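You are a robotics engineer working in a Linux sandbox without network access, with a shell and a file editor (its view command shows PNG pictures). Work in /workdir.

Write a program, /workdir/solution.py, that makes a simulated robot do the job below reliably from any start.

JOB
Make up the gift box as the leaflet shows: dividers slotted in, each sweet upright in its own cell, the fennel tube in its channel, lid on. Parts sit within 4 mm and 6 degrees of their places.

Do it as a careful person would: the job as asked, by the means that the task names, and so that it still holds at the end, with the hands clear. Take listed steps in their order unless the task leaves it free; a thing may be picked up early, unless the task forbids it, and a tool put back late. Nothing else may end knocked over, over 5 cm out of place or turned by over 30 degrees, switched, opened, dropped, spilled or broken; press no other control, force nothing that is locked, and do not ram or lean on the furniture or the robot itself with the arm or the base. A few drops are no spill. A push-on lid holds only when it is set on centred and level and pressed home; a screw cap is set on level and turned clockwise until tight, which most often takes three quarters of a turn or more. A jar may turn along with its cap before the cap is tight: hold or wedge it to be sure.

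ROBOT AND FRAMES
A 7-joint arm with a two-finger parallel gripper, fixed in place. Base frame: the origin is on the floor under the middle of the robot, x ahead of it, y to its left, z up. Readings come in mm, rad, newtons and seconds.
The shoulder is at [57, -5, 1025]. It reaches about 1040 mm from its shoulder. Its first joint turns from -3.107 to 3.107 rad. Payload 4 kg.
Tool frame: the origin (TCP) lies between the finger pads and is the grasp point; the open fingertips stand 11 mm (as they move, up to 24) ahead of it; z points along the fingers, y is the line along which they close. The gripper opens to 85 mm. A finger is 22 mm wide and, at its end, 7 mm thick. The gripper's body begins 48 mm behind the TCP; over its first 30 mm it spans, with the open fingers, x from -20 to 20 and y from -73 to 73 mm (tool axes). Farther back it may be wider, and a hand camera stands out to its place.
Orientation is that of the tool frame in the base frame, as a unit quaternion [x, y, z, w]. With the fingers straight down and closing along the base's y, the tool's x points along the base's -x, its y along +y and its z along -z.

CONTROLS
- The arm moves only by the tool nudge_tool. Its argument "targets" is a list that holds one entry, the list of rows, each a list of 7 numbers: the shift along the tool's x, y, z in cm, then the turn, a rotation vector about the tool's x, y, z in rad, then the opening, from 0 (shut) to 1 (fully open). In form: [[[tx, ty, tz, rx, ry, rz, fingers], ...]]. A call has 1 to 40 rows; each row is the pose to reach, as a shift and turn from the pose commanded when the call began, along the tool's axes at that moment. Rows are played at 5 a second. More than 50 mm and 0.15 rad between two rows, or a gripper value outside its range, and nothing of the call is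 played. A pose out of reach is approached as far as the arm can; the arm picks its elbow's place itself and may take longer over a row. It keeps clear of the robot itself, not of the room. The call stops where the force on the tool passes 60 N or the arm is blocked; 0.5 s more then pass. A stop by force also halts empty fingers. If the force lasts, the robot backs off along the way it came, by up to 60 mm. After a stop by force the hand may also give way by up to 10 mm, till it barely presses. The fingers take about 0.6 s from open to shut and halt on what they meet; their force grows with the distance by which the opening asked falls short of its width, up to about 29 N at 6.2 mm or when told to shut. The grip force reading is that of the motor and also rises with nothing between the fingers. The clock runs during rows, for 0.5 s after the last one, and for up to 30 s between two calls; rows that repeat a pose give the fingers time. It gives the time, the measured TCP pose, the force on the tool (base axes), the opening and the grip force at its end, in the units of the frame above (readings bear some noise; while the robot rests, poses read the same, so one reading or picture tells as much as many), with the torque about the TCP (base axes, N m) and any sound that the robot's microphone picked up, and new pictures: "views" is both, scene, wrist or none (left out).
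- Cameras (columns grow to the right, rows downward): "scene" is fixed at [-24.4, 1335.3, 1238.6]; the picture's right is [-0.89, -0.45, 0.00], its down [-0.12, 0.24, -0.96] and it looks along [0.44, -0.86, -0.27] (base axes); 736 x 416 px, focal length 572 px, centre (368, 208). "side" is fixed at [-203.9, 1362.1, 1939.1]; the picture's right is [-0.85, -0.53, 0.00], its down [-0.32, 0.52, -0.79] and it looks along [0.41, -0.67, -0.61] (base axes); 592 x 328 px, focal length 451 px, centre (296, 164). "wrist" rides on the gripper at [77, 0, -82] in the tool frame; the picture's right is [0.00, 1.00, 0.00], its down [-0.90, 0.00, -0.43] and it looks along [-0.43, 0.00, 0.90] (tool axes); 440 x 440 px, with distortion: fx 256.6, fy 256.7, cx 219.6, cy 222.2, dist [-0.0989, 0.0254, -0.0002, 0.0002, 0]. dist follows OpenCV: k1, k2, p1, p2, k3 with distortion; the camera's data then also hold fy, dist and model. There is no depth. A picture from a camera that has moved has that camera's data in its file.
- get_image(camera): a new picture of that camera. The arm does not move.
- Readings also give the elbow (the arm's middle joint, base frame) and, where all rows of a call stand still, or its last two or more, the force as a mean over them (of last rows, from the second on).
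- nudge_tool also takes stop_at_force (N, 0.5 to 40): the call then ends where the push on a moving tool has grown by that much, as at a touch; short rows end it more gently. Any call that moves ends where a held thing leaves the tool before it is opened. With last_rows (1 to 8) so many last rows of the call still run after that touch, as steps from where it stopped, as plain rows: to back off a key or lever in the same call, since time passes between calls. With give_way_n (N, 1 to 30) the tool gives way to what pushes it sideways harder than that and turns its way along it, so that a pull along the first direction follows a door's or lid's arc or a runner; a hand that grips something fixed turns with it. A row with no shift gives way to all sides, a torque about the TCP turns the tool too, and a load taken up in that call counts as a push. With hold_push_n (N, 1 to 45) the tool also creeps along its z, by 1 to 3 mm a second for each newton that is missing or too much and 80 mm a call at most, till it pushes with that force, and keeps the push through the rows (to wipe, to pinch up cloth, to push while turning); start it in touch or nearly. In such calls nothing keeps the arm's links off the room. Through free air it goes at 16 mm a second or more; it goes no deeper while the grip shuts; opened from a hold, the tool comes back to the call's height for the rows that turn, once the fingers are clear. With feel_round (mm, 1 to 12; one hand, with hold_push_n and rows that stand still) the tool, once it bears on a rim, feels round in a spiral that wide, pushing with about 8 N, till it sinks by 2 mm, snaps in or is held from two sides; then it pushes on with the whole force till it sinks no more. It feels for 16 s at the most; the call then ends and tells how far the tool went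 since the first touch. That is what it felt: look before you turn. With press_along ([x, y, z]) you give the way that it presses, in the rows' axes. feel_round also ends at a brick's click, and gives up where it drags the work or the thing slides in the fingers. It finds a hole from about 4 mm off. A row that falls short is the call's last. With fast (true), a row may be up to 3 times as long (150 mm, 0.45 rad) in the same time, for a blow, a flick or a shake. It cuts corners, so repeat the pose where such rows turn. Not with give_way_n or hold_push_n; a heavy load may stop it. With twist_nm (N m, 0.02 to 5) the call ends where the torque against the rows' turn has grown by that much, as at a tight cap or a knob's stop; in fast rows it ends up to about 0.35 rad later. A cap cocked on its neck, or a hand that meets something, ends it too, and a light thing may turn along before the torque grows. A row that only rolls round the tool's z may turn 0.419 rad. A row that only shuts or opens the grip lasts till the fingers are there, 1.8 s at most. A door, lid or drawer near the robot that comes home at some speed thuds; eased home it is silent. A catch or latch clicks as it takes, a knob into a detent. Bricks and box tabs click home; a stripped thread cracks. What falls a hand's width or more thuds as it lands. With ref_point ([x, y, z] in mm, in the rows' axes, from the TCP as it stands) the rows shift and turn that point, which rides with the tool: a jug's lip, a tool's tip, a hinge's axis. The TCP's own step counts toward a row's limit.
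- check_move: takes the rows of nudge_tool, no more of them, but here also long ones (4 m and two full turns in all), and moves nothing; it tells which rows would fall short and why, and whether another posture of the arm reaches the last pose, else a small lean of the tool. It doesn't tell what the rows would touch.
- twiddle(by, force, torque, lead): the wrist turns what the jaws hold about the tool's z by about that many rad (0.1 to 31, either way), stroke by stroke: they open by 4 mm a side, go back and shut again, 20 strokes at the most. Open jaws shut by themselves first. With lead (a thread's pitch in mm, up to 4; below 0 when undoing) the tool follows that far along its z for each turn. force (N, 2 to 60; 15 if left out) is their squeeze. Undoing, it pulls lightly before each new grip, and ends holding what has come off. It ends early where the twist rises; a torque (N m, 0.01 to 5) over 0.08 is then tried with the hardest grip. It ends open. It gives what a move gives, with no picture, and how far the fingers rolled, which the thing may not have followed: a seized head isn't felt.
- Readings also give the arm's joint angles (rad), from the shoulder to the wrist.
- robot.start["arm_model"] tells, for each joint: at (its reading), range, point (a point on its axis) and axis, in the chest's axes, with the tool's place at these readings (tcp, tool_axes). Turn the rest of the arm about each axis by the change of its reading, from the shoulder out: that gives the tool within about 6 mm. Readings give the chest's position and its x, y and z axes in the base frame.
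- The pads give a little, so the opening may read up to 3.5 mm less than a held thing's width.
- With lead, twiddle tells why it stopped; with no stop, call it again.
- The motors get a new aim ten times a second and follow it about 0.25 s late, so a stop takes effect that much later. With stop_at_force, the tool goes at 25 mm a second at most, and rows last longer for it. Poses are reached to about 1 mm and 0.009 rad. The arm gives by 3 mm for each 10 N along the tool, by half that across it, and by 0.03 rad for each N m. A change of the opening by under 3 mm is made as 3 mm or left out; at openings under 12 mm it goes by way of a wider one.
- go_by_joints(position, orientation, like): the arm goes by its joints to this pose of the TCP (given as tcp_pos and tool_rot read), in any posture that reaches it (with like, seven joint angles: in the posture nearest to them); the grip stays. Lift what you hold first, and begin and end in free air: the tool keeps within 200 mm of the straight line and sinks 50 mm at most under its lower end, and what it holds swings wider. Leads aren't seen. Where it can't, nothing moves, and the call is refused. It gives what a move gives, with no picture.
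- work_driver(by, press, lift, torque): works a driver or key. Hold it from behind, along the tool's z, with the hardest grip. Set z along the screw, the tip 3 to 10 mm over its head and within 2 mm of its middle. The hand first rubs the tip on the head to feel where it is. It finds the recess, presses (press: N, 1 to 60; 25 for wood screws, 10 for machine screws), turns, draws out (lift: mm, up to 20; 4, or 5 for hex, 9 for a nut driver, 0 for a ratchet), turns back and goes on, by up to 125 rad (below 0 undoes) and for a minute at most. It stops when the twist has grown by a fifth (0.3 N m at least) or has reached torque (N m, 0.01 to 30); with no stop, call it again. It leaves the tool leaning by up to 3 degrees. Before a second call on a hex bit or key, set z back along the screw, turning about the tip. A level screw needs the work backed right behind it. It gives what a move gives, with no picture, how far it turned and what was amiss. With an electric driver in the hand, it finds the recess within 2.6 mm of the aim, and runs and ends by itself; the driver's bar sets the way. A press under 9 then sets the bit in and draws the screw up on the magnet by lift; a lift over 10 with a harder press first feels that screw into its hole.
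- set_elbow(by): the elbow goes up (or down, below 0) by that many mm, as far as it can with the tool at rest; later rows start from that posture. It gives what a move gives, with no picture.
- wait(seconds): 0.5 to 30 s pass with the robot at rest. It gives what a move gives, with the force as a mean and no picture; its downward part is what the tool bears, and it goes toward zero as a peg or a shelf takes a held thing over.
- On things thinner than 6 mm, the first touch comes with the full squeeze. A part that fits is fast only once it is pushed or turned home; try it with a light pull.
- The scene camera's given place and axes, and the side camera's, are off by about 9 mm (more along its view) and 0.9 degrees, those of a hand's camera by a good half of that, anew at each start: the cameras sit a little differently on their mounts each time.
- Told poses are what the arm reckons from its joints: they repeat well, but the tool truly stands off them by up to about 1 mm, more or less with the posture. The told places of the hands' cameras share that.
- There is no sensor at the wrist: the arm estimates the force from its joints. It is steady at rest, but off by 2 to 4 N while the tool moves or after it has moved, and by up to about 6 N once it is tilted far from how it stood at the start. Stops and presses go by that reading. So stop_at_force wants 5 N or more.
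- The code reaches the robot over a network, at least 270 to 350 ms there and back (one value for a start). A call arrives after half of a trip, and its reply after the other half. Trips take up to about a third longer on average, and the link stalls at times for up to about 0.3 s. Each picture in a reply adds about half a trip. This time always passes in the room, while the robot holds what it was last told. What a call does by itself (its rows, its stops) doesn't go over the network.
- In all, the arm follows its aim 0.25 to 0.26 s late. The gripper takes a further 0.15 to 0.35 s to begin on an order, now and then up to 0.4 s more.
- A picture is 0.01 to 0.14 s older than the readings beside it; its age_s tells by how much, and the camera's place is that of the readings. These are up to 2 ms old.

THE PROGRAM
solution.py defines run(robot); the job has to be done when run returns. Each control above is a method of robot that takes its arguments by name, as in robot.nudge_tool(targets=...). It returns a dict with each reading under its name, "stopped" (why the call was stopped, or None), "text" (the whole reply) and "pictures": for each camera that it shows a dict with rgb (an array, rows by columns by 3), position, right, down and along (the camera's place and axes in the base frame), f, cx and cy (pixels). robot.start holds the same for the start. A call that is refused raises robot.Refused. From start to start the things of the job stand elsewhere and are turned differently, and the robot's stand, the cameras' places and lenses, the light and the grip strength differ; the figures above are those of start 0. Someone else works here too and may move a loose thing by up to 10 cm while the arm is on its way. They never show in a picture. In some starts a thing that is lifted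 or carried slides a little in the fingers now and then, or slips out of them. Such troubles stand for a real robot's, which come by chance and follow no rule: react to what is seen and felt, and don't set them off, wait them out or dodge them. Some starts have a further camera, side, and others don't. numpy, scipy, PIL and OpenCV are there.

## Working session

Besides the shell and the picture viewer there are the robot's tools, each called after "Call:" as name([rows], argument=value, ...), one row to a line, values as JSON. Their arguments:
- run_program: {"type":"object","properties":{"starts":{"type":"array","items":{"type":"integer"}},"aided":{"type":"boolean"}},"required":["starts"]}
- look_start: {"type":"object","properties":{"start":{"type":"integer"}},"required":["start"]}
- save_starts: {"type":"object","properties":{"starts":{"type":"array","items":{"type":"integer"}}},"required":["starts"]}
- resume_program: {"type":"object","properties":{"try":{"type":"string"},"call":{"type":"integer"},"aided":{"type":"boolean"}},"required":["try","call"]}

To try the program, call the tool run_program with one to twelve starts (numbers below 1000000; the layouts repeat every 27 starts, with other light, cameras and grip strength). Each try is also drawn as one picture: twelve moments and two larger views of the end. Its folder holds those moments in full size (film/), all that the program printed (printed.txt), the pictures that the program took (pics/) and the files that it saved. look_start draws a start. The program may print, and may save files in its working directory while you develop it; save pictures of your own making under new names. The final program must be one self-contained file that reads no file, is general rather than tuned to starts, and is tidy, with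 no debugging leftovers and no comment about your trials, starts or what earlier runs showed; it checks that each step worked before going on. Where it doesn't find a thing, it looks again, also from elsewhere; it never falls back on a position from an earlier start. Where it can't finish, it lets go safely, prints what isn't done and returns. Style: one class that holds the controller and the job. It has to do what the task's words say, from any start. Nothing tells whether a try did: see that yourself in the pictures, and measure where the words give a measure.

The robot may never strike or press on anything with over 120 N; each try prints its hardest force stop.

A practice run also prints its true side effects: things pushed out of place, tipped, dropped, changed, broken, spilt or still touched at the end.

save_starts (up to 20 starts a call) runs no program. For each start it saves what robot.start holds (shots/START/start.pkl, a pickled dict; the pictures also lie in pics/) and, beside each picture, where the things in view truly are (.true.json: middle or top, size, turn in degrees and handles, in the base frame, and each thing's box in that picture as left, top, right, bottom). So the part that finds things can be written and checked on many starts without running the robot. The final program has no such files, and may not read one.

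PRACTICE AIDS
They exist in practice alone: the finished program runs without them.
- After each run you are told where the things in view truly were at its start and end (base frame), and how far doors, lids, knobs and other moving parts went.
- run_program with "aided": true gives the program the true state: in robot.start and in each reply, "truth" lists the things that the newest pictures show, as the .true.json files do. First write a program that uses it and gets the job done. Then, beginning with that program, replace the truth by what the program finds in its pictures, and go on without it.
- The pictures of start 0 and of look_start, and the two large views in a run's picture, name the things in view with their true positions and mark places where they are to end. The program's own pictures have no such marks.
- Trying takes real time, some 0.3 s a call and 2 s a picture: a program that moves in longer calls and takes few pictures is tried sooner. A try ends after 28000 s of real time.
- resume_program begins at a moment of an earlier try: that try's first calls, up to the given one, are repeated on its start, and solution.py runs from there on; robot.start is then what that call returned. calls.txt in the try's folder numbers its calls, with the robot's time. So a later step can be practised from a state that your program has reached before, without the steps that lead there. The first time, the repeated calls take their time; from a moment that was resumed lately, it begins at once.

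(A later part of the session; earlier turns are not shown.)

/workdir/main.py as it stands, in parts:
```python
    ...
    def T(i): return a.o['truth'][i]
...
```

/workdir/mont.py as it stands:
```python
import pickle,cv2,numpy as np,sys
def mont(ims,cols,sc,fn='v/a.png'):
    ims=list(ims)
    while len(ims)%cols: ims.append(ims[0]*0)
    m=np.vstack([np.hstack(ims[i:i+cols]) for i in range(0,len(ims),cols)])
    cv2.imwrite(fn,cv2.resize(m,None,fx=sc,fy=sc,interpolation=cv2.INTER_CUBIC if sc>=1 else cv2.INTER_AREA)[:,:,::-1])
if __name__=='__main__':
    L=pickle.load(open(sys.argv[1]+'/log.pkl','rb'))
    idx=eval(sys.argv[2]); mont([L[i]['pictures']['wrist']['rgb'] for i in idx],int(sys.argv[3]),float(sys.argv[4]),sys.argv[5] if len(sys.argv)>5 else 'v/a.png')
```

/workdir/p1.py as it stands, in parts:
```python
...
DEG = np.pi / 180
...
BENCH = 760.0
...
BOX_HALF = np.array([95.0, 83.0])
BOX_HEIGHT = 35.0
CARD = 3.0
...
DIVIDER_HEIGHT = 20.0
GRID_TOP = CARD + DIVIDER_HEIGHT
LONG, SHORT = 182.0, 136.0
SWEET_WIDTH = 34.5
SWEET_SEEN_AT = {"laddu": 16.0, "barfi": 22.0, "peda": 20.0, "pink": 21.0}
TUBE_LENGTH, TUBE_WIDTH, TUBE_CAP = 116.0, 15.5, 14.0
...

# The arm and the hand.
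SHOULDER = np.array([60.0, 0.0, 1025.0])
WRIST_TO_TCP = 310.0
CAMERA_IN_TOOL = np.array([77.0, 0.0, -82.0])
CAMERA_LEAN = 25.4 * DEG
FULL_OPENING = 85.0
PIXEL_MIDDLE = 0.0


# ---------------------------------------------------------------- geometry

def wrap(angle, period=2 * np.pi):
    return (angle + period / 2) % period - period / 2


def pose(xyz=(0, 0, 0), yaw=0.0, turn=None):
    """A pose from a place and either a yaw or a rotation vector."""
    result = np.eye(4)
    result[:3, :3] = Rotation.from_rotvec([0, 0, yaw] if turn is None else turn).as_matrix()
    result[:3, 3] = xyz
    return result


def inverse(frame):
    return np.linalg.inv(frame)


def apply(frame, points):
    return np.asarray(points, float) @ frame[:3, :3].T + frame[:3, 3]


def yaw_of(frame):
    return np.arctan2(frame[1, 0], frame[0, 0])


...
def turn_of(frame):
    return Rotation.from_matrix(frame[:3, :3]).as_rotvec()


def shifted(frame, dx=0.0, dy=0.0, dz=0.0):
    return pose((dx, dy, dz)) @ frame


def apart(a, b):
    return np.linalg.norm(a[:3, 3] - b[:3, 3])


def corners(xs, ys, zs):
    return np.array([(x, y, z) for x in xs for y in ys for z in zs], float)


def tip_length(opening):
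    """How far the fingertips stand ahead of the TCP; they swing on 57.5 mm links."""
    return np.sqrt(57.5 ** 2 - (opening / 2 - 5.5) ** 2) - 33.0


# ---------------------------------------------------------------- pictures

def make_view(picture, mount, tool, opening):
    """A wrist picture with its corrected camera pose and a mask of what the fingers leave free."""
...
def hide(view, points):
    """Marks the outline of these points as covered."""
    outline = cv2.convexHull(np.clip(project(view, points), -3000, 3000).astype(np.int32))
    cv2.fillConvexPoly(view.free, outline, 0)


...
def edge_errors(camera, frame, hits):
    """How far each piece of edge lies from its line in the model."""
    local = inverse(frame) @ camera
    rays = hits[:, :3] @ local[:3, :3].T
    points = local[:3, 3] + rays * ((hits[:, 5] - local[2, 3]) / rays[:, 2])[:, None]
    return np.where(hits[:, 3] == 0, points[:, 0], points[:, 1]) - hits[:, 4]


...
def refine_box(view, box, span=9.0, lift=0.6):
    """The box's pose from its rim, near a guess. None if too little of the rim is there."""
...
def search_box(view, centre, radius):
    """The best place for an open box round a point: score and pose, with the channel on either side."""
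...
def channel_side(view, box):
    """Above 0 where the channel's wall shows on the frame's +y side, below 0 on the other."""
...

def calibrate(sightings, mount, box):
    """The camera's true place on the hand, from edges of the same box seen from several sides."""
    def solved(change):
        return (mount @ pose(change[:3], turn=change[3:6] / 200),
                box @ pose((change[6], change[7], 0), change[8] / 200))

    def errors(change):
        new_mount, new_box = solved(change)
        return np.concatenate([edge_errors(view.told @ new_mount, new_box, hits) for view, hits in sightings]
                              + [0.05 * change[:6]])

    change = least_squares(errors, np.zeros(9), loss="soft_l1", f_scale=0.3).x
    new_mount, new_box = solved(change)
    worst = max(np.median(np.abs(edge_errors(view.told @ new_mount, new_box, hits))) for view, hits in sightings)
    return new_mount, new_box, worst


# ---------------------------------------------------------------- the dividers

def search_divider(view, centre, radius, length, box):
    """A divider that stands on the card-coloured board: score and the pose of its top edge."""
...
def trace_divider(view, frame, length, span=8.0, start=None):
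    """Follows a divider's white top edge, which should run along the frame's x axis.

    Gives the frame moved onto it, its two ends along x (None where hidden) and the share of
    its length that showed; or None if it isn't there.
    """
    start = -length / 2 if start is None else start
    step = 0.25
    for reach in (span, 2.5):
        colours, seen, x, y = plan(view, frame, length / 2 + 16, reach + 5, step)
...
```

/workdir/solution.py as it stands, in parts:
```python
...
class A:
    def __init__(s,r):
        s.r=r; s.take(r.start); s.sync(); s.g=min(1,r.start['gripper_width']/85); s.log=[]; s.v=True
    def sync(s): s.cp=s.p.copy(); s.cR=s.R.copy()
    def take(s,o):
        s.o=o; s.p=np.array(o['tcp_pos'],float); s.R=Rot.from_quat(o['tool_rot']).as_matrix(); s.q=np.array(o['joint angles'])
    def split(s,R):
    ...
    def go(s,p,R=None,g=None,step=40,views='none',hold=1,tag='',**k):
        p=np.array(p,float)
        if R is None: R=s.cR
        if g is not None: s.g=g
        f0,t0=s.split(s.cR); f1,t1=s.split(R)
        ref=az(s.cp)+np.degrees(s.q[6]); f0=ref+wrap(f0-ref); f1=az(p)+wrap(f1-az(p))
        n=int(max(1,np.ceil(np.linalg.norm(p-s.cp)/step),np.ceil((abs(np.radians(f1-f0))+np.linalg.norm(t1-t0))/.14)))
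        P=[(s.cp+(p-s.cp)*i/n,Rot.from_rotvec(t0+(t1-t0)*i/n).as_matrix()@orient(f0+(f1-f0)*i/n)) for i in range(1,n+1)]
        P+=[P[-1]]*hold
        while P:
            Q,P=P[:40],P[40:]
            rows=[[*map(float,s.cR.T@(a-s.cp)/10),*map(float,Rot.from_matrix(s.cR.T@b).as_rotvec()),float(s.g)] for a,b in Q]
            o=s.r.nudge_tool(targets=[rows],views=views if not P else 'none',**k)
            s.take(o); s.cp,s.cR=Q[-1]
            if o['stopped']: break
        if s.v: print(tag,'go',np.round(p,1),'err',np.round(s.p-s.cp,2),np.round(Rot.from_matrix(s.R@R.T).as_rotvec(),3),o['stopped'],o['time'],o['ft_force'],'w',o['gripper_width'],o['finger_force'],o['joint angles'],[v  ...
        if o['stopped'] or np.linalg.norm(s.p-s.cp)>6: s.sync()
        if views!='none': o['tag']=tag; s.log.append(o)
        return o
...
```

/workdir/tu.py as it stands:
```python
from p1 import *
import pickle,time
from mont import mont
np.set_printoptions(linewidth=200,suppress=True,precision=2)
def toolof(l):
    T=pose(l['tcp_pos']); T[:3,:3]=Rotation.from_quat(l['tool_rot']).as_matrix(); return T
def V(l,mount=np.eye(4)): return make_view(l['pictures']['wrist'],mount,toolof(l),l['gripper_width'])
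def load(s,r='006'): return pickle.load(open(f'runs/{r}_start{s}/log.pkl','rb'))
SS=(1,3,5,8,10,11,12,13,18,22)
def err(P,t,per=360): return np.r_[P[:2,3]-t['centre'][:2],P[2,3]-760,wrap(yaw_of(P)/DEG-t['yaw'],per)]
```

```bash
cd /workdir && python3 - <<'E'
s=open('p1.py').read()
s=s.replace('{"laddu": 16.0, "barfi": 22.0, "peda": 20.0, "pink": 21.0}','{"laddu": 16.0, "barfi": 17.0, "peda": 18.5, "pink": 19.0}')
s=s.replace('''# The arm and the hand.
''','''# The leaflet: where the dividers go (length, x, y, yaw) and the rows of sweets, from the channel on.
DIVIDERS = ((LONG, 0, 12, 0), (LONG, 0, -34, 0),
            (SHORT, -46, -11, 90 * DEG), (SHORT, 0, -11, 90 * DEG), (SHORT, 46, -11, 90 * DEG))
CELL_X = (-69, -23, 23, 69)
ROWS = ((35, ("laddu", "barfi", "peda", "pink")),
        (-11, ("pink", "laddu", "barfi", "peda")),
        (-57, ("peda", "pink", "laddu", "barfi")))

# The arm and the hand.
''')
s=s.replace('''WRIST_TO_TCP = 310.0
''','''WRIST_TO_TCP = 310.0
LONGEST_STRETCH = 716.0
''')
s=s.replace('''CAMERA_LEAN = 25.4 * DEG
''','')
s=s.replace('''PIXEL_MIDDLE = 0.0
''','''PIXEL_MIDDLE = 0.0
TRAVEL_HEIGHT = BENCH + 115
SURVEY_SPOTS = ((540, 170), (540, -110), (540, 470))
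TRIES = 4
''')
s=s.replace('''# ---------------------------------------------------------------- pictures
''','''def bearing(point):
    """The direction from the shoulder to a point."""
    return np.arctan2(point[1] - SHOULDER[1], point[0] - SHOULDER[0])


def outward(yaw, point, period=np.pi):
    """Of the yaws that differ from this one by whole periods, the one that points most away from the robot."""
    return bearing(point) + wrap(yaw - bearing(point), period)


def hand_axes(heading, pitch, roll=0.0):
    """Fingers down and the camera toward the heading; a pitch above 0 turns the fingers that way too."""
    return pose(yaw=heading) @ pose(turn=(np.pi, 0, 0)) @ pose(turn=(0, pitch, 0)) @ pose(turn=(roll, 0, 0))


def hand_pose(tips, axes, opening):
    """The tool's pose with the middle of its fingertips at a point."""
    return pose(tips) @ axes @ pose((0, 0, -tip_length(opening)))


def heading_and_lean(tool):
    """Splits the tool's orientation into a heading and a lean, a level rotation vector."""
    axis = np.cross([0, 0, -1], tool[:3, 2])
    lean = axis / np.sinc(np.arccos(np.clip(-tool[2, 2], -1, 1)) / np.pi)
    return yaw_of(pose(turn=-lean) @ tool), lean


def in_reach(tool, rise=0.0):
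    wrist = apply(tool, (0, 0, -WRIST_TO_TCP)) + [0, 0, rise]
    return np.linalg.norm(wrist - SHOULDER) <= LONGEST_STRETCH


def twist(tool):
    """How far the camera is turned from facing away from the robot."""
    return abs(wrap(heading_and_lean(tool)[0] - bearing(tool[:3, 3])))


def eye_pose(point, height, heading, pitch, back=0.0):
    """A tool pose in reach with the camera that high over a point, and that far back from it."""
    away = pose(yaw=bearing(point))[:3, 0]
    for extra in range(60):
        axes = hand_axes(heading, min(pitch + extra * DEG, max(pitch, 28 * DEG)))
        eye = np.add(point, [0, 0, height]) - back * pose(yaw=heading)[:3, 0] - 4 * extra * away
        tool = pose(eye) @ axes @ pose(-CAMERA_IN_TOOL)
        if in_reach(tool):
            break
    return tool


# ---------------------------------------------------------------- pictures
''')
open('p1.py','w').write(s)
E
cat > p2.py <<'E'


# ---------------------------------------------------------------- the job

def finger_outline(opening):
    """Points on the outside of both fingers, in the tool's frame."""
    points = []
    for up in np.arange(0.0, 22.0, 1.5):
        outside = opening / 2 + np.interp(up, (6, 10), (7, 13))
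        points.append(corners((-11, 0, 11), (-outside, outside), [tip_length(opening) - up]))
    return np.vstack(points)


def release_height(box, tool, opening):
    """By how much the tool has to stay over this pose for its fingers to clear the dividers and the walls."""
    points = apply(inverse(box) @ tool, finger_outline(opening))
    at_wall = np.any(np.abs(points[:, :2]) > BOX_HALF - CARD - 1.5, axis=1)
    return max(0.0, np.max(np.where(at_wall, BOX_HEIGHT, GRID_TOP) + 0.7 - points[:, 2]))


def unmasked(view):
    """The same view for looking at what is between the fingers."""
    return SimpleNamespace(**{**vars(view), "free": np.ones_like(view.free)})


class GiftBoxPacker:
    """Drives the arm and packs the box."""

    def __init__(self, robot):
        self.robot = robot
        self.mount = np.eye(4)
        self.opening = FULL_OPENING
        self.overview = []
        self.box = None
        self.tray = None
        self.read(robot.start)

    # ------------------------------------------------------------ moving

    def read(self, reply):
        self.reply = reply
        self.tool = pose(reply["tcp_pos"], turn=Rotation.from_quat(reply["tool_rot"]).as_rotvec())
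        self.width = reply["gripper_width"]

    def rows_to(self, stations, step):
        """Rows from where the tool stands through these poses; the hand never turns through its wrist's stop."""
        heading, lean = heading_and_lean(self.tool)
        place = self.tool[:3, 3]
        wrist = bearing(place) + self.reply["joint angles"][6]
        last = np.r_[place, wrist + wrap(heading - wrist), lean]
        rows = []
        for station in stations:
            heading, lean = heading_and_lean(station)
            goal = np.r_[station[:3, 3], outward(heading, station[:3, 3], 2 * np.pi), lean]
            change = goal - last
            turn = abs(change[3]) + np.linalg.norm(change[4:])
            count = int(np.ceil(max(np.linalg.norm(change[:3]) / step, turn / 0.14, 0.1)))
            for share in np.arange(1, count + 1) / count:
                at = last + share * change
                row = inverse(self.tool) @ pose(at[:3], turn=at[4:]) @ hand_axes(at[3], 0)
                rows.append([*row[:3, 3] / 10, *turn_of(row), self.opening / FULL_OPENING])
            last = goal
        return np.array(rows).tolist()

    def play(self, rows, **options):
        self.read(self.robot.nudge_tool(targets=[rows], **options))
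        return self.reply["stopped"]

    def move(self, *stations, opening=None, step=45.0, look=False, **options):
        """Moves through free air. With look, gives the wrist camera's view from the end."""
        if opening is not None:
            self.opening = opening
        rows = self.rows_to(stations, step)
        while len(rows) > 38:
            self.play(rows[:20], views="none")
            stations = stations[-1:]
            rows = self.rows_to(stations, step)
        self.play(rows + rows[-1:] * (2 if look else 1), views="wrist" if look else "none", **options)
        if look:
            return make_view(self.reply["pictures"]["wrist"], self.mount, self.tool, self.width)

    def travel(self, target, **options):
        """Moves by way of a safe height."""
        stations = [target]
        if np.linalg.norm((target - self.tool)[:2, 3]) > 30:
            stations = [shifted(end, dz=TRAVEL_HEIGHT - end[2, 3]) for end in (self.tool, target)
                        if end[2, 3] < TRAVEL_HEIGHT - 5] + stations
        return self.move(*stations, **options)

    def lower(self, target, force, step=3.0):
        """Goes to a pose gently, till it is there or meets something. Gives the height that is left."""
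        step = max(step, apart(self.tool, target) / 36)
        self.play(self.rows_to([target], step), views="none", stop_at_force=force)
        return self.tool[2, 3] - target[2, 3]

    def rise(self, height, **options):
        return self.move(shifted(self.tool, dz=height), step=15.0, **options)

    def grip(self, opening):
        self.opening = opening
        self.play([[0.0] * 6 + [opening / FULL_OPENING]] * 4, views="none")

    # ------------------------------------------------------------ looking

    def look_over(self, point, height, heading=None, pitch=20 * DEG, back=0.0, opening=None):
        heading = bearing(point) if heading is None else heading
        return self.travel(eye_pose(point, height, heading, pitch, back), opening=opening, look=True)

    def survey(self, shift=(0, 0)):
        """Takes pictures of the whole bench."""
        self.overview = [self.look_over((*np.add(spot, shift), BENCH), 390, 0.0, 25 * DEG) for spot in SURVEY_SPOTS]

    def find(self, name, search, least, near=None):
        """Finds a thing from close by: where it was last seen, else where the pictures of the bench show it."""
        for shift in (None, (0, 0), (70, -90), (-30, 90)):
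            if shift:
                self.survey(shift)
            if shift or near is None:
                found = [search(view, view.camera[:3, 3] + [60, 0, 0], 240) for view in self.overview]
                near = max(found, key=lambda entry: entry[0])[1][:3, 3]
            view = self.look_over((*near[:2], BENCH), 290, back=25)
            score, place = search(view, near, 130)
            dbg("find", name, round(score, 2), place[:2, 3], yaw_of(place) / DEG)  # DBG
            if score >= least:
                return view, place
        raise RuntimeError(f"{name} was not found")

    # ------------------------------------------------------------ the box

    def find_box(self, span=9.0, lift=0.6):
        """Finds the box anew, and the side that its channel is on."""
        for _ in range(TRIES):
            near = None if self.box is None else self.box[:3, 3]
            _, box = self.find("the box", search_box, 0.72, near)
            view = self.look_at_box(box)
            fit = refine_box(view, search_box(view, box[:3, 3], 30)[1], span, lift)
            if fit is None:
                continue
            box = fit.pose
            if self.box is None:
                turned = channel_side(view, box) < 0
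            else:
                turned = abs(wrap(yaw_of(box) - yaw_of(self.box))) > np.pi / 2
            self.box = box @ pose(yaw=np.pi * turned)
            dbg("box", self.box[:3, 3], yaw_of(self.box) / DEG, channel_side(view, self.box))  # DBG
            return
        raise RuntimeError("the box's rim could not be made out")

    def look_at_box(self, box, **options):
        middle = apply(box, (0, 0, BOX_HEIGHT))
        return self.look_over(middle, 200, outward(yaw_of(box), middle, np.pi / 2), back=25, **options)

    def calibrate_camera(self):
        """Learns how the camera sits on the hand by looking at the box from several sides."""
        for _ in range(TRIES):
            self.find_box(span=12.0, lift=4.0)
            middle = apply(self.box, (0, 0, BOX_HEIGHT))
            sightings = []
            for turn, aside, height in ((70, 0, 230), (0, 70, 250), (0, -70, 250), (-70, 0, 230), (0, 0, 170)):
                spot = middle + aside * pose(yaw=bearing(middle))[:3, 1]
                view = self.look_over(spot, height, bearing(middle) + turn * DEG, back=20)
                fit = refine_box(view, search_box(view, middle, 25)[1], 12.0, 4.0)
                if fit is not None:
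                    sightings.append((view, fit.hits, fit.pose))
            if len(sightings) < 4:
                continue
            mount, box, worst = calibrate(sightings, self.mount, self.box)
            dbg("calib", len(sightings), mount[:3, 3], turn_of(mount) / DEG, box[:3, 3], yaw_of(box) / DEG, worst)  # DBG
            if worst < 0.5:
                self.mount, self.box = mount, box
                for view in self.overview:
                    view.camera = view.told @ mount
                return
        raise RuntimeError("the pictures of the box don't agree")

    def track_box(self, view):
        """Brings the box's pose up to date. False if the view doesn't show it about where it was."""
        fit = refine_box(view, self.box, 6.0)
        if fit is None:
            return False
        self.box = pose((*fit.pose[:2, 3], BENCH), yaw_of(fit.pose))
        dbg("  track", fit.pose[:3, 3], yaw_of(fit.pose) / DEG, len(fit.hits))  # DBG
        return True

    # ------------------------------------------------------------ the dividers

    def take_divider(self, length):
        """Lifts a divider out of its rack. Gives its top edge's pose in the tool's frame, or None."""
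        _, top = self.find("a divider", lambda *where: search_divider(*where, length, self.box), 0.8)
        heading = outward(yaw_of(top), top[:3, 3])
        top = pose(top[:3, 3], heading)
        view = self.look_over(top[:3, 3], 160, heading, 15 * DEG, back=-12, opening=FULL_OPENING)
        trace = trace_divider(view, top, length)
        dbg("trace", trace and (trace.ends, trace.share))  # DBG
        if trace is None or None in trace.ends or abs(trace.ends[1] - trace.ends[0] - length) > 5:
            return None
        top = trace.pose @ pose((np.mean(trace.ends), 0, 0))
        grasp = hand_pose(apply(top, (1, 0, -9)), hand_axes(yaw_of(top), 15 * DEG), CARD)
        self.move(shifted(grasp, dz=22), opening=13.0)
        if self.lower(grasp, 8) > 2:
            self.rise(40)
            return None
        self.grip(0.0)
        held = inverse(self.tool) @ top
        self.rise(45)
        return held

    def see_held_divider(self, view, held, length):
        trace = trace_divider(view, view.tool @ held, length, 4.0, start=16.0)
        dbg("  held", trace and (apply(inverse(view.tool @ held), trace.pose[:3, 3]), wrap(yaw_of(trace.pose) - yaw_of(view.tool @ held)) / DEG, trace.ends, trace.share))  # DBG
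        if trace is None or trace.ends[1] is None:
            return None
        return inverse(view.tool) @ trace.pose @ pose((trace.ends[1] - length / 2, 0, 0))

    def slot_divider(self, length, x, y, yaw):
        for _ in range(TRIES):
            held = self.take_divider(length)
            if held is not None:
                break

        def seat():
            top = self.box @ pose((x, y, GRID_TOP), yaw)
            return pose(top[:3, 3], outward(yaw_of(top), top[:3, 3])) @ inverse(held)

        for _ in range(6):
            view = self.travel(shifted(seat(), dz=38), look=True)
            held = self.see_held_divider(view, held, length)
            hide(view, apply(view.tool @ held, corners((-length / 2 - 2, length / 2 + 2), (-4, 4), (0, -DIVIDER_HEIGHT))))
            if not self.track_box(view):
                self.find_box()
                continue
            miss = inverse(shifted(seat(), dz=38) @ held) @ self.tool @ held
            dbg("  miss", miss[:3, 3], turn_of(miss) / DEG)  # DBG
            if np.linalg.norm(miss[:2, 3]) < 0.4 and abs(yaw_of(miss)) < 0.4 * DEG:
                break
        left = self.lower(shifted(seat(), dz=-3), 15, 2.0)
        dbg("  left", left - 3, self.reply["ft_force"], self.reply["stopped"])  # DBG
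        self.grip(13.0)
        self.rise(40)
        view = self.look_at_box(self.box, opening=FULL_OPENING)
        self.track_box(view)
        trace = trace_divider(view, self.box @ pose((x, y, GRID_TOP), yaw), length, 4.0)
        dbg("  placed", trace and (apply(inverse(self.box), trace.pose[:3, 3]), trace.ends, trace.share))  # DBG

    def run(self):
        self.survey()
        self.calibrate_camera()
        for divider in DIVIDERS:
            self.slot_divider(*divider)


def run(robot):
    GiftBoxPacker(robot).run()
E
cat > dbg.py <<'E'


import pickle, traceback
np.set_printoptions(linewidth=200, suppress=True, precision=2)
_out = open("dbg.txt", "w")
_log = []
def _fmt(a):
    if isinstance(a, (float, np.floating)): return "%.2f" % a
    if isinstance(a, (tuple, list)): return "(" + " ".join(_fmt(b) for b in a) + ")"
    return str(a)
def dbg(*a):
    print("#%d" % (len(_log) - 1), *[_fmt(b) for b in a], file=_out, flush=True)
class _Spy:
    def __init__(s, r): s.r = r; s.start = r.start; s.Refused = r.Refused
    def __getattr__(s, name):
        def call(**k):
            o = getattr(s.r, name)(**k)
            e = {a: b for a, b in o.items()}; e["args"] = k; e["name"] = name
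            _log.append(e)
            extra = [l for l in o.get("text", "").splitlines() if "sound" in l.lower() or "short" in l.lower() or "hear" in l.lower()]
            if (o.get("stopped") and "stop_at_force" not in k) or extra: dbg("!!", o.get("stopped"), extra)
            return o
        return call
_run = run
def run(robot):
    try: _run(_Spy(robot))
    except Exception: traceback.print_exc(file=_out); print("EXC")
    _out.flush()
    pickle.dump(_log, open("log.pkl", "wb"))
E
cat > b.sh <<'E'
#!/bin/bash
cd /workdir
if [ "$1" = final ]; then cat p1.py p2.py | grep -v '# DBG$' > solution.py; else cat p1.py p2.py dbg.py > solution.py; fi
python3 -c "import ast;ast.parse(open('solution.py').read())"
E
chmod +x b.sh
python3 - <<'E'
s=open('/workdir/p1.py').read()
old=s[s.index("def calibrate(sightings"):s.index("# ---------------------------------------------------------------- the dividers")]
new='''def calibrate(sightings, mount, box):
    """The camera's true place on the hand, from edges of the same box seen from several sides.

    A sighting is a view and a fit. Gives the mount, the box's pose and the worst view's misfit.
    """
    def solved(change):
        return (mount @ pose(change[:3], turn=change[3:6] / 200),
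                pose((*box[:2, 3] + change[6:8], BENCH), yaw_of(box) + change[8] / 200))

    def misfits(change):
        new_mount, new_box = solved(change)
        return [edge_errors(view.told @ new_mount, aligned(new_box, fit.pose), fit.hits) for view, fit in sightings]

    change = least_squares(lambda c: np.concatenate(misfits(c) + [0.05 * c[:6]]), np.zeros(9),
                           loss="soft_l1", f_scale=0.3).x
    return *solved(change), max(np.median(np.abs(errors)) for errors in misfits(change))


'''
s=s.replace(old,new)
s=s.replace('''def corners(xs''','''def aligned(frame, like, period=np.pi):
    """The frame, turned about its z by whole periods to point most like another."""
    return frame @ pose(yaw=period * np.round(wrap(yaw_of(like) - yaw_of(frame)) / period))


def corners(xs''')
open('/workdir/p1.py','w').write(s)
s=open('/workdir/p2.py').read()
s=s.replace("sightings.append((view, fit.hits, fit.pose))","sightings.append((view, fit))")
s=s.replace('''            box = fit.pose
            if self.box is None:
                turned = channel_side(view, box) < 0
            else:
                turned = abs(wrap(yaw_of(box) - yaw_of(self.box))) > np.pi / 2
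            self.box = box @ pose(yaw=np.pi * turned)
''','''            if self.box is None:
                self.box = fit.pose @ pose(yaw=np.pi * (channel_side(view, fit.pose) < 0))
            else:
                self.box = aligned(fit.pose, self.box)
''')
open('/workdir/p2.py','w').write(s)
E
./b.sh
```

```text
(no output)
```

Call:
run_program(starts=[1,6], aided=true)

```text
start 1: the program ran to its end; ended at 222 s after 75 calls; force stops 0; side effects: none; picture: runs/007_start1/film.png
truly, at the start (base frame, mm): open gift box middle [656.0, 86.0, 777.0], turned 83.0 degrees; long divider middle [641.0, 357.0, 778.0], turned -11.0 degrees; long divider middle [636.0, 332.0, 778.0], turned -11.0 degrees; short divider middle [631.0, 308.0, 778.0], turned -11.0 degrees; short divider middle [626.0, 283.0, 778.0], turned -11.0 degrees; short divider middle [621.0, 259.0, 778.0], turned -11.0 degrees; gift box lid middle [640.0, 524.0, 785.0], turned -9.0 degrees; orange laddu middle [543.0, -126.0, 778.0], turned -80.0 degrees; orange laddu middle [553.0, -189.0, 778.0], turned -80.0 degrees; orange laddu middle [564.0, -252.0, 778.0], turned -80.0 degrees; pistachio barfi middle [594.0, -117.0, 778.0], turned -80.0 degrees; pistachio barfi middle [604.0, -180.0, 778.0], turned -80.0 degrees; pistachio barfi middle [615.0, -243.0, 778.0], turned -80.0 degrees; brown peda middle [645.0, -108.0, 778.0], turned -80.0 degrees; brown peda middle [656.0, -172.0, 778.0], turned -80.0 degrees; brown peda middle [666.0, -235.0, 778.0], turned -80.0 degrees
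truly, at the end (base frame, mm): open gift box middle [655.0, 88.0, 777.0], turned 83.0 degrees; long divider middle [643.0, 89.0, 774.0], turned 83.0 degrees; long divider middle [689.0, 83.0, 774.0], turned 83.0 degrees; short divider middle [666.0, 87.0, 774.0], turned -7.0 degrees; short divider middle [660.0, 41.0, 774.0], turned -7.0 degrees; short divider middle [672.0, 132.0, 774.0], turned -7.0 degrees; gift box lid middle [640.0, 525.0, 785.0], turned -9.0 degrees; orange laddu middle [543.0, -126.0, 778.0], turned -80.0 degrees; orange laddu middle [553.0, -189.0, 778.0], turned -80.0 degrees; orange laddu middle [564.0, -252.0, 778.0], turned -80.0 degrees; pistachio barfi middle [594.0, -117.0, 778.0], turned -80.0 degrees; pistachio barfi middle [604.0, -180.0, 778.0], turned -80.0 degrees; pistachio barfi middle [615.0, -243.0, 778.0], turned -80.0 degrees; brown peda middle [645.0, -108.0, 778.0], turned -80.0 degrees; brown peda middle [656.0, -172.0, 778.0], turned -80.0 degrees; brown peda middle [666.0, -235.0, 778.0], turned -80.0 degrees

start 6: the program ran to its end; ended at 239 s after 82 calls; force stops 0; side effects: none; picture: runs/007_start6/film.png
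truly, at the start (base frame, mm): open gift box middle [602.0, 78.0, 777.0], turned 5.0 degrees; long divider middle [614.0, 358.0, 778.0], turned 2.0 degrees; long divider middle [615.0, 333.0, 778.0], turned 2.0 degrees; short divider middle [616.0, 308.0, 778.0], turned 2.0 degrees; short divider middle [617.0, 283.0, 778.0], turned 2.0 degrees; short divider middle [618.0, 258.0, 778.0], turned 2.0 degrees; gift box lid middle [608.0, 481.0, 786.0], turned -88.0 degrees; orange laddu middle [502.0, -92.0, 778.0], turned -96.0 degrees; orange laddu middle [495.0, -156.0, 778.0], turned -96.0 degrees; orange laddu middle [488.0, -219.0, 778.0], turned -96.0 degrees; pistachio barfi middle [553.0, -98.0, 778.0], turned -96.0 degrees; pistachio barfi middle [547.0, -161.0, 778.0], turned -96.0 degrees; pistachio barfi middle [540.0, -225.0, 778.0], turned -96.0 degrees; brown peda middle [605.0, -103.0, 778.0], turned -96.0 degrees; brown peda middle [598.0, -167.0, 778.0], turned -96.0 degrees; brown peda middle [591.0, -230.0, 778.0], turned -96.0 degrees
truly, at the end (base frame, mm): open gift box middle [601.0, 78.0, 777.0], turned 5.0 degrees; long divider middle [604.0, 44.0, 774.0], turned 5.0 degrees; long divider middle [600.0, 90.0, 774.0], turned 4.0 degrees; short divider middle [602.0, 68.0, 774.0], turned 95.0 degrees; short divider middle [556.0, 63.0, 774.0], turned 95.0 degrees; short divider middle [648.0, 70.0, 774.0], turned 95.0 degrees; gift box lid middle [608.0, 481.0, 786.0], turned -87.0 degrees; orange laddu middle [502.0, -92.0, 778.0], turned -96.0 degrees; orange laddu middle [495.0, -156.0, 778.0], turned -96.0 degrees; orange laddu middle [488.0, -219.0, 778.0], turned -96.0 degrees; pistachio barfi middle [553.0, -98.0, 778.0],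 turned -96.0 degrees; pistachio barfi middle [547.0, -161.0, 778.0], turned -96.0 degrees; pistachio barfi middle [540.0, -225.0, 778.0], turned -96.0 degrees; brown peda middle [605.0, -103.0, 778.0], turned -96.0 degrees; brown peda middle [598.0, -167.0, 778.0], turned -96.0 degrees; brown peda middle [591.0, -230.0, 778.0], turned -96.0 degrees
```

```bash
cd /workdir && cat runs/007_start1/dbg.txt; cat runs/007_start1/printed.txt | head
```

```text
#3 find the box 0.95 [653.4  92.4] 84.00
#4 box [655.73  91.25 762.11] 82.45 0.49
#9 calib 5 [ 4.62 -3.47  1.42] [-0.46  0.13 -0.22] [656.56  86.28 760.  ] 82.71 0.29
#10 find a divider 1.00 [642.27 358.19] 168.00
#11 trace ((-91.12 91.47) 1.00)
#16   held ([ 0.   -0.73  0.  ] -0.01 (None 90.88) 1.00)
#16   track [656.79  86.34 760.06] 82.70 68
#16   miss [-0.03 -1.43 -0.83] [0.18 0.29 0.08]
#17   held ([ 0.   -0.45  0.  ] 0.15 (None 90.85) 1.00)
#17   track [656.93  86.55 759.9 ] 82.72 66
#17   miss [-0.09 -0.28  0.92] [-0.35 -0.14  0.14]
#18   left 0.90 (-1.80 0.10 6.50) None
#21   track [656.42  86.31 760.  ] 82.85 108
#21   placed ([-0.   11.65 23.  ] (-91.29 92.08) 1.00)
#22 find a divider 0.96 [638.27 334.19] 168.00
#23 trace ((-92.14 90.42) 1.00)
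#28   held ([ 0.   -0.35  0.  ] -0.14 (None 90.92) 1.00)
#28   track [656.41  86.19 760.17] 82.81 61
#28   miss [ 0.43 -0.55 -1.  ] [-0.04  0.02 -0.11]
#29   held ([-0.  -0.2  0. ] 0.02 (None 90.99) 1.00)
#29   track [656.64  86.26 759.85] 82.78 61
#29   miss [ 0.26 -0.74  0.4 ] [-0.04  0.02 -0.06]
#30   held ([ 0.    0.34 -0.  ] -0.21 (None 90.76) 1.00)
#30   track [656.35  86.15 759.88] 82.82 64
#30   miss [-0.42  0.12  0.11] [-0.04 -0.06  0.35]
#31   held ([-0.   -0.46  0.  ] 0.18 (None 91.36) 1.00)
#31   track [656.72  86.27 760.02] 82.82 64
#31   miss [0.27 0.7  0.21] [-0.12 -0.07 -0.14]
#32   held ([-0.    0.28  0.  ] 0.01 (None 90.78) 1.00)
#32   track [656.58  86.15 760.1 ] 82.81 61
#32   miss [ 0.19 -0.65 -1.09] [-0.12 -0.07 -0.12]
#33   held ([ 0.   -0.27  0.  ] 0.01 (None 91.18) 1.00)
#33   track [656.6   86.13 760.01] 82.81 64
#33   miss [-0.57  0.29  0.51] [-0.12 -0.07 -0.1 ]
#34   left 1.00 (-2.00 -0.40 6.30) None
#37   track [656.46  86.13 760.08] 83.00 107
#37   placed ([ -0.   -34.44  23.  ] (-91.93 91.04) 0.93)
#38 find a divider 1.00 [628.34 283.26] 168.00
#39 trace ((-69.39 67.17) 1.00)
#44   held ([0.   0.17 0.  ] -0.16 (None 68.26) 1.00)
#44   track [656.06  87.3  763.89] 83.03 44
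#44   miss [ 1.35 -1.3  -0.91] [-0.24  0.14 -0.19]
#45   held ([-0.    0.07  0.  ] 0.07 (None 67.86) 1.00)
#45   track [655.9   87.21 763.31] 83.04 45
#45   miss [ 0.77 -0.28  0.33] [ 0.07 -0.31  0.37]
#46   held ([-0.   -0.22  0.  ] -0.07 (None 68.52) 1.00)
#46   track [656.11  87.57 764.51] 83.01 44
#46   miss [-0.1  -0.22 -0.13] [ 0.21  0.29 -0.11]
#47   left 1.10 (-0.50 -0.30 5.90) None
#50   track [655.86  87.45 760.03] 83.00 110
#50   placed ([-45.68 -11.    23.  ] (-68.66 67.99) 1.00)
#51 find a divider 1.00 [632.34 307.26] 168.00
#52 trace ((-68.43 67.82) 1.00)
#57   held ([-0.   -0.47  0.  ] 0.03 (None 68.14) 1.00)
#57   track [655.97  87.13 760.24] 83.02 62
#57   miss [-0.05  0.17 -0.98] [-0.   -0.18  0.1 ]
#58   left 1.40 (-1.00 0.10 6.90) None
#61   track [656.08  87.27 760.11] 82.98 111
#61   placed ([  0.27 -11.    23.  ] (-62.69 67.76) 1.00)
#62 find a divider 1.00 [624.34 261.26] 168.00
#63 trace ((-69.60 66.85) 1.00)
#68   held ([-0.    0.05 -0.  ] -0.08 (None 68.62) 1.00)
#68   track [656.67  87.55 760.4 ] 82.99 47
#68   miss [ 0.21 -0.35  0.61] [-0.22 -0.08 -0.04]
#69   held ([-0.    0.16  0.  ] 0.00 (None 67.77) 1.00)
#69   track [655.88  86.69 762.79] 83.01 46
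#69   miss [ 0.58  0.65 -0.49] [-0.22 -0.08 -0.06]
#70   held ([0.  0.2 0. ] 0.12 (None 68.40) 1.00)
#70   track [656.09  86.95 762.42] 83.01 46
#70   miss [-0.   -0.06  0.57] [ 0.11  0.28 -0.01]
#71   left 0.90 (-2.40 -0.50 8.50) None
#74   track [655.88  87.32 759.89] 83.15 112
#74   placed ([ 45.64 -11.    23.  ] (-68.56 67.94) 0.56)
```

```bash
cd /workdir && cat > t.py <<'E'
from tu import *
L=pickle.load(open('runs/007_start1/log.pkl','rb'))
S=pickle.load(open('shots/1/start.pkl','rb'))
C=toolof(S)
for i,l in enumerate(L[:48]):
    r=np.array(l['args']['targets'][0][-1]); C=C@pose(r[:3]*10,turn=r[3:6]); T=toolof(l)
    if i>9: print(i,len(l['args']['targets'][0]),'mv',np.linalg.norm(r[:3]*10).round(1),'e',(T-C)[:3,3],turn_of(T@inverse(C))/DEG,l['gripper_width'],l['finger_force'],l['ft_force'],np.round(l['joint angles'],2)[[2,6]])
print(L[-1]['truth'][:6]); print(L[18]['text'])
E
python3 t.py
```

```text
10 9 mv 254.3 e [-0.56 -0.26 -0.01] [-0.09  0.08  0.06] 85.1 0.1 [0.8, 0.7, 0.9] [-0.26 -0.16]
11 11 mv 109.1 e [-0.35 -0.34 -0.67] [-0.01  0.16  0.14] 85.1 0.1 [0.4, -0.4, 1.2] [ 0.05 -1.  ]
12 2 mv 42.9 e [-0.46  0.15 -0.4 ] [-0.36  0.06 -0.04] 12.8 0.0 [0.7, 0.1, 0.0] [ 0.04 -0.95]
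13 8 mv 22.4 e [-0.55  0.11 -0.23] [-0.22  0.27 -0.15] 12.8 0.0 [0.0, 0.3, 0.5] [ 0.04 -0.95]
14 4 mv 0.0 e [-0.65  0.11 -0.23] [-0.22  0.27 -0.15] 2.4 34.0 [-0.1, 0.2, 0.9] [ 0.04 -0.95]
15 4 mv 45.0 e [-0.54 -0.11 -0.22] [-0.02  0.01 -0.13] 2.4 34.3 [0.5, 0.5, 0.7] [ 0.04 -0.93]
16 19 mv 275.6 e [-0.14 -0.   -0.92] [-0.29  0.23 -0.05] 2.4 34.5 [0.5, 1.1, -0.7] [-0.63  1.19]
17 3 mv 1.7 e [-0.26  0.26 -0.01] [-0.2  -0.14 -0.04] 2.4 34.1 [1.0, -0.3, -0.7] [-0.63  1.19]
18 21 mv 41.9 e [0.24 0.76 3.88] [-0.07 -0.2   0.21] 2.4 34.4 [-1.8, 0.1, 6.5] [-0.63  1.18]
19 4 mv 0.0 e [0.44 0.46 3.88] [0.02 0.04 0.17] 12.8 0.0 [-0.9, -0.3, 0.0] [-0.63  1.18]
20 4 mv 40.0 e [-0.23  0.45  0.48] [ 0.01 -0.12  0.15] 12.8 0.0 [0.2, -0.2, -0.1] [-0.65  1.18]
21 18 mv 79.6 e [ 0.24  0.16 -0.04] [-0.09  0.04  0.08] 84.8 0.0 [-0.4, -0.2, 0.8] [ 0.04 -0.53]
22 9 mv 233.4 e [-0.28 -0.04  0.02] [-0.04 -0.16 -0.07] 84.8 0.0 [0.3, 0.6, 0.3] [-0.24 -0.16]
23 10 mv 101.5 e [0.01 0.43 0.58] [ 0.06  0.03 -0.1 ] 84.8 0.0 [-0.9, 0.2, 0.8] [ 0.06 -0.97]
24 2 mv 43.1 e [-0.14 -0.77 -0.58] [0.03 0.14 0.16] 13.1 0.0 [-0.1, 0.4, 0.5] [ 0.06 -0.91]
25 7 mv 20.9 e [-0.31 -0.42 -0.21] [-0.17  0.26 -0.08] 13.1 0.1 [0.2, -0.2, 1.8] [ 0.06 -0.93]
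26 4 mv 0.0 e [-0.31 -0.22 -0.01] [-0.17  0.26 -0.08] 2.4 34.9 [0.2, 0.6, 1.9] [ 0.06 -0.93]
27 4 mv 45.0 e [ 0.09 -0.49  0.29] [-0.15  0.25 -0.19] 2.4 34.3 [-0.2, 1.3, 0.6] [ 0.06 -0.91]
28 19 mv 263.5 e [-0.58 -0.36 -0.28] [-0.17  0.21 -0.19] 2.4 34.4 [-0.3, -0.7, -0.2] [-0.6   1.24]
29 3 mv 1.2 e [ 0.2  -0.1   0.12] [-0.2   0.17 -0.31] 2.4 34.8 [-0.6, -0.8, 0.2] [-0.6   1.24]
30 3 mv 0.9 e [ 0.15 -0.42  0.22] [-0.14  0.12  0.28] 2.4 35.1 [-0.7, 1.1, -0.6] [-0.6   1.25]
31 3 mv 0.5 e [-0.71 -0.25  0.42] [-0.09 -0.   -0.03] 2.4 34.7 [-0.2, 0.5, 0.6] [-0.6   1.24]
32 3 mv 0.8 e [ 0.08 -0.1  -0.68] [-0.04 -0.13 -0.17] 2.4 34.3 [0.0, 0.2, 0.3] [-0.6   1.24]
33 3 mv 1.3 e [-0.59 -0.8  -0.18] [ 0.01 -0.25 -0.29] 2.4 34.2 [-0.4, 0.6, 0.0] [-0.6   1.24]
34 21 mv 41.5 e [ 0.09 -0.23  3.82] [-0.08 -0.09 -0.03] 2.4 34.8 [-2.0, -0.4, 6.3] [-0.58  1.25]
35 4 mv 0.0 e [-0.11 -0.33  3.82] [-0.16 -0.   -0.02] 12.8 0.0 [0.2, 0.6, 0.0] [-0.58  1.25]
36 4 mv 40.0 e [-0.31 -0.23 -0.28] [-0.16 -0.   -0.02] 12.8 0.0 [-0.3, -0.2, -1.2] [-0.6   1.25]
37 18 mv 116.9 e [-0.14 -0.25  0.16] [0.27 0.01 0.15] 84.8 0.2 [0.2, 0.1, 0.4] [ 0.07 -0.49]
38 8 mv 147.3 e [ 0.01 -0.01  0.58] [-0.    0.27  0.03] 84.8 0.1 [-1.1, 0.8, 0.4] [-0.19 -0.13]
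39 9 mv 119.4 e [-0.17 -0.32 -0.82] [-0.06  0.03 -0.01] 84.8 0.0 [-1.4, 0.6, 0.2] [ 0.12 -0.9 ]
40 2 mv 41.4 e [-0.24 -0.28  0.14] [-0.06  0.02 -0.09] 12.8 0.0 [-0.1, 1.4, 0.3] [ 0.1  -0.84]
41 8 mv 23.0 e [-0.21 -0.14 -0.59] [-0.06  0.02 -0.17] 12.8 0.1 [0.7, -0.4, 1.2] [ 0.11 -0.85]
42 4 mv 0.0 e [-0.11 -0.04 -0.09] [-0.06  0.02 -0.17] 2.4 34.0 [0.9, -0.3, 1.2] [ 0.11 -0.85]
43 4 mv 45.0 e [-0.3   0.31  0.41] [-0.06  0.02 -0.17] 2.4 34.6 [0.2, 0.5, -0.2] [ 0.1  -0.83]
44 10 mv 248.3 e [-0.47 -0.17 -0.26] [-0.28  0.19 -0.17] 2.4 34.5 [0.2, 0.1, 0.0] [-0.02 -0.32]
45 3 mv 2.1 e [ 0.17 -0.74  0.04] [-0.24 -0.13  0.13] 2.4 34.4 [0.9, 1.0, 0.0] [-0.03 -0.31]
46 3 mv 0.8 e [-0.18 -0.36 -0.06] [0.   0.13 0.07] 2.4 34.3 [0.9, 0.4, 0.2] [-0.03 -0.31]
47 21 mv 40.9 e [ 0.57 -0.51  4.04] [-0.06 -0.63  0.04] 2.4 34.6 [-0.5, -0.3, 5.9] [-0.01 -0.33]
[{'name': 'open gift box', 'centre': [655.0, 88.0, 777.0], 'size': [190.0, 166.0, 35.0], 'yaw': 83.0, 'tilt': 0, 'foot_top_z': [760.0, 795.0]}, {'name': 'long divider', 'centre': [643.0, 89.0, 774.0], 'size': [182.0, 3.0, 20.0], 'yaw': 83.0, 'tilt': 0, 'foot_top_z': [764.0, 784.0]}, {'name': 'long divider', 'centre': [689.0, 83.0, 774.0], 'size': [182.0, 3.0, 20.0], 'yaw': 83.0, 'tilt': 0, 'foot_top_z': [764.0, 784.0]}, {'name': 'short divider', 'centre': [666.0, 87.0, 774.0], 'size': [136.0, 3.0, 20.0], 'yaw': -7.0, 'tilt': 0, 'foot_top_z': [764.0, 784.0]}, {'name': 'short divider', 'centre': [660.0, 41.0, 774.0], 'size': [136.0, 3.0, 20.0], 'yaw': -7.0, 'tilt': 0, 'foot_top_z': [764.0, 784.0]}, {'name': 'short divider', 'centre': [672.0, 132.0, 774.0], 'size': [136.0, 3.0, 20.0], 'yaw': -7.0, 'tilt': 0, 'foot_top_z': [764.0, 784.0]}]
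time: 70.3
tcp_pos: [643.5, 83.7, 798.6]
tool_rot: [0.744, 0.655, 0.097, -0.086]
ft_force: [-1.8, 0.1, 6.5]
ft_torque: [0.22, 0.06, 0.07]
gripper_width: 2.4
finger_force: 34.4
joint angles: [-0.311, 0.99, -0.634, 1.328, 0.335, 0.902, 1.178]
elbow: [391.0, -113.0, 1259.0]
joints allow a turn about the tool's z of: [5.061, -2.269]
chest position: [-0.3, 0.0, 1024.8]
chest axes: [[1.0, 0.0, 0.0002], [0.0, 1.0, 0.0], [-0.0002, 0.0, 1.0]]
```

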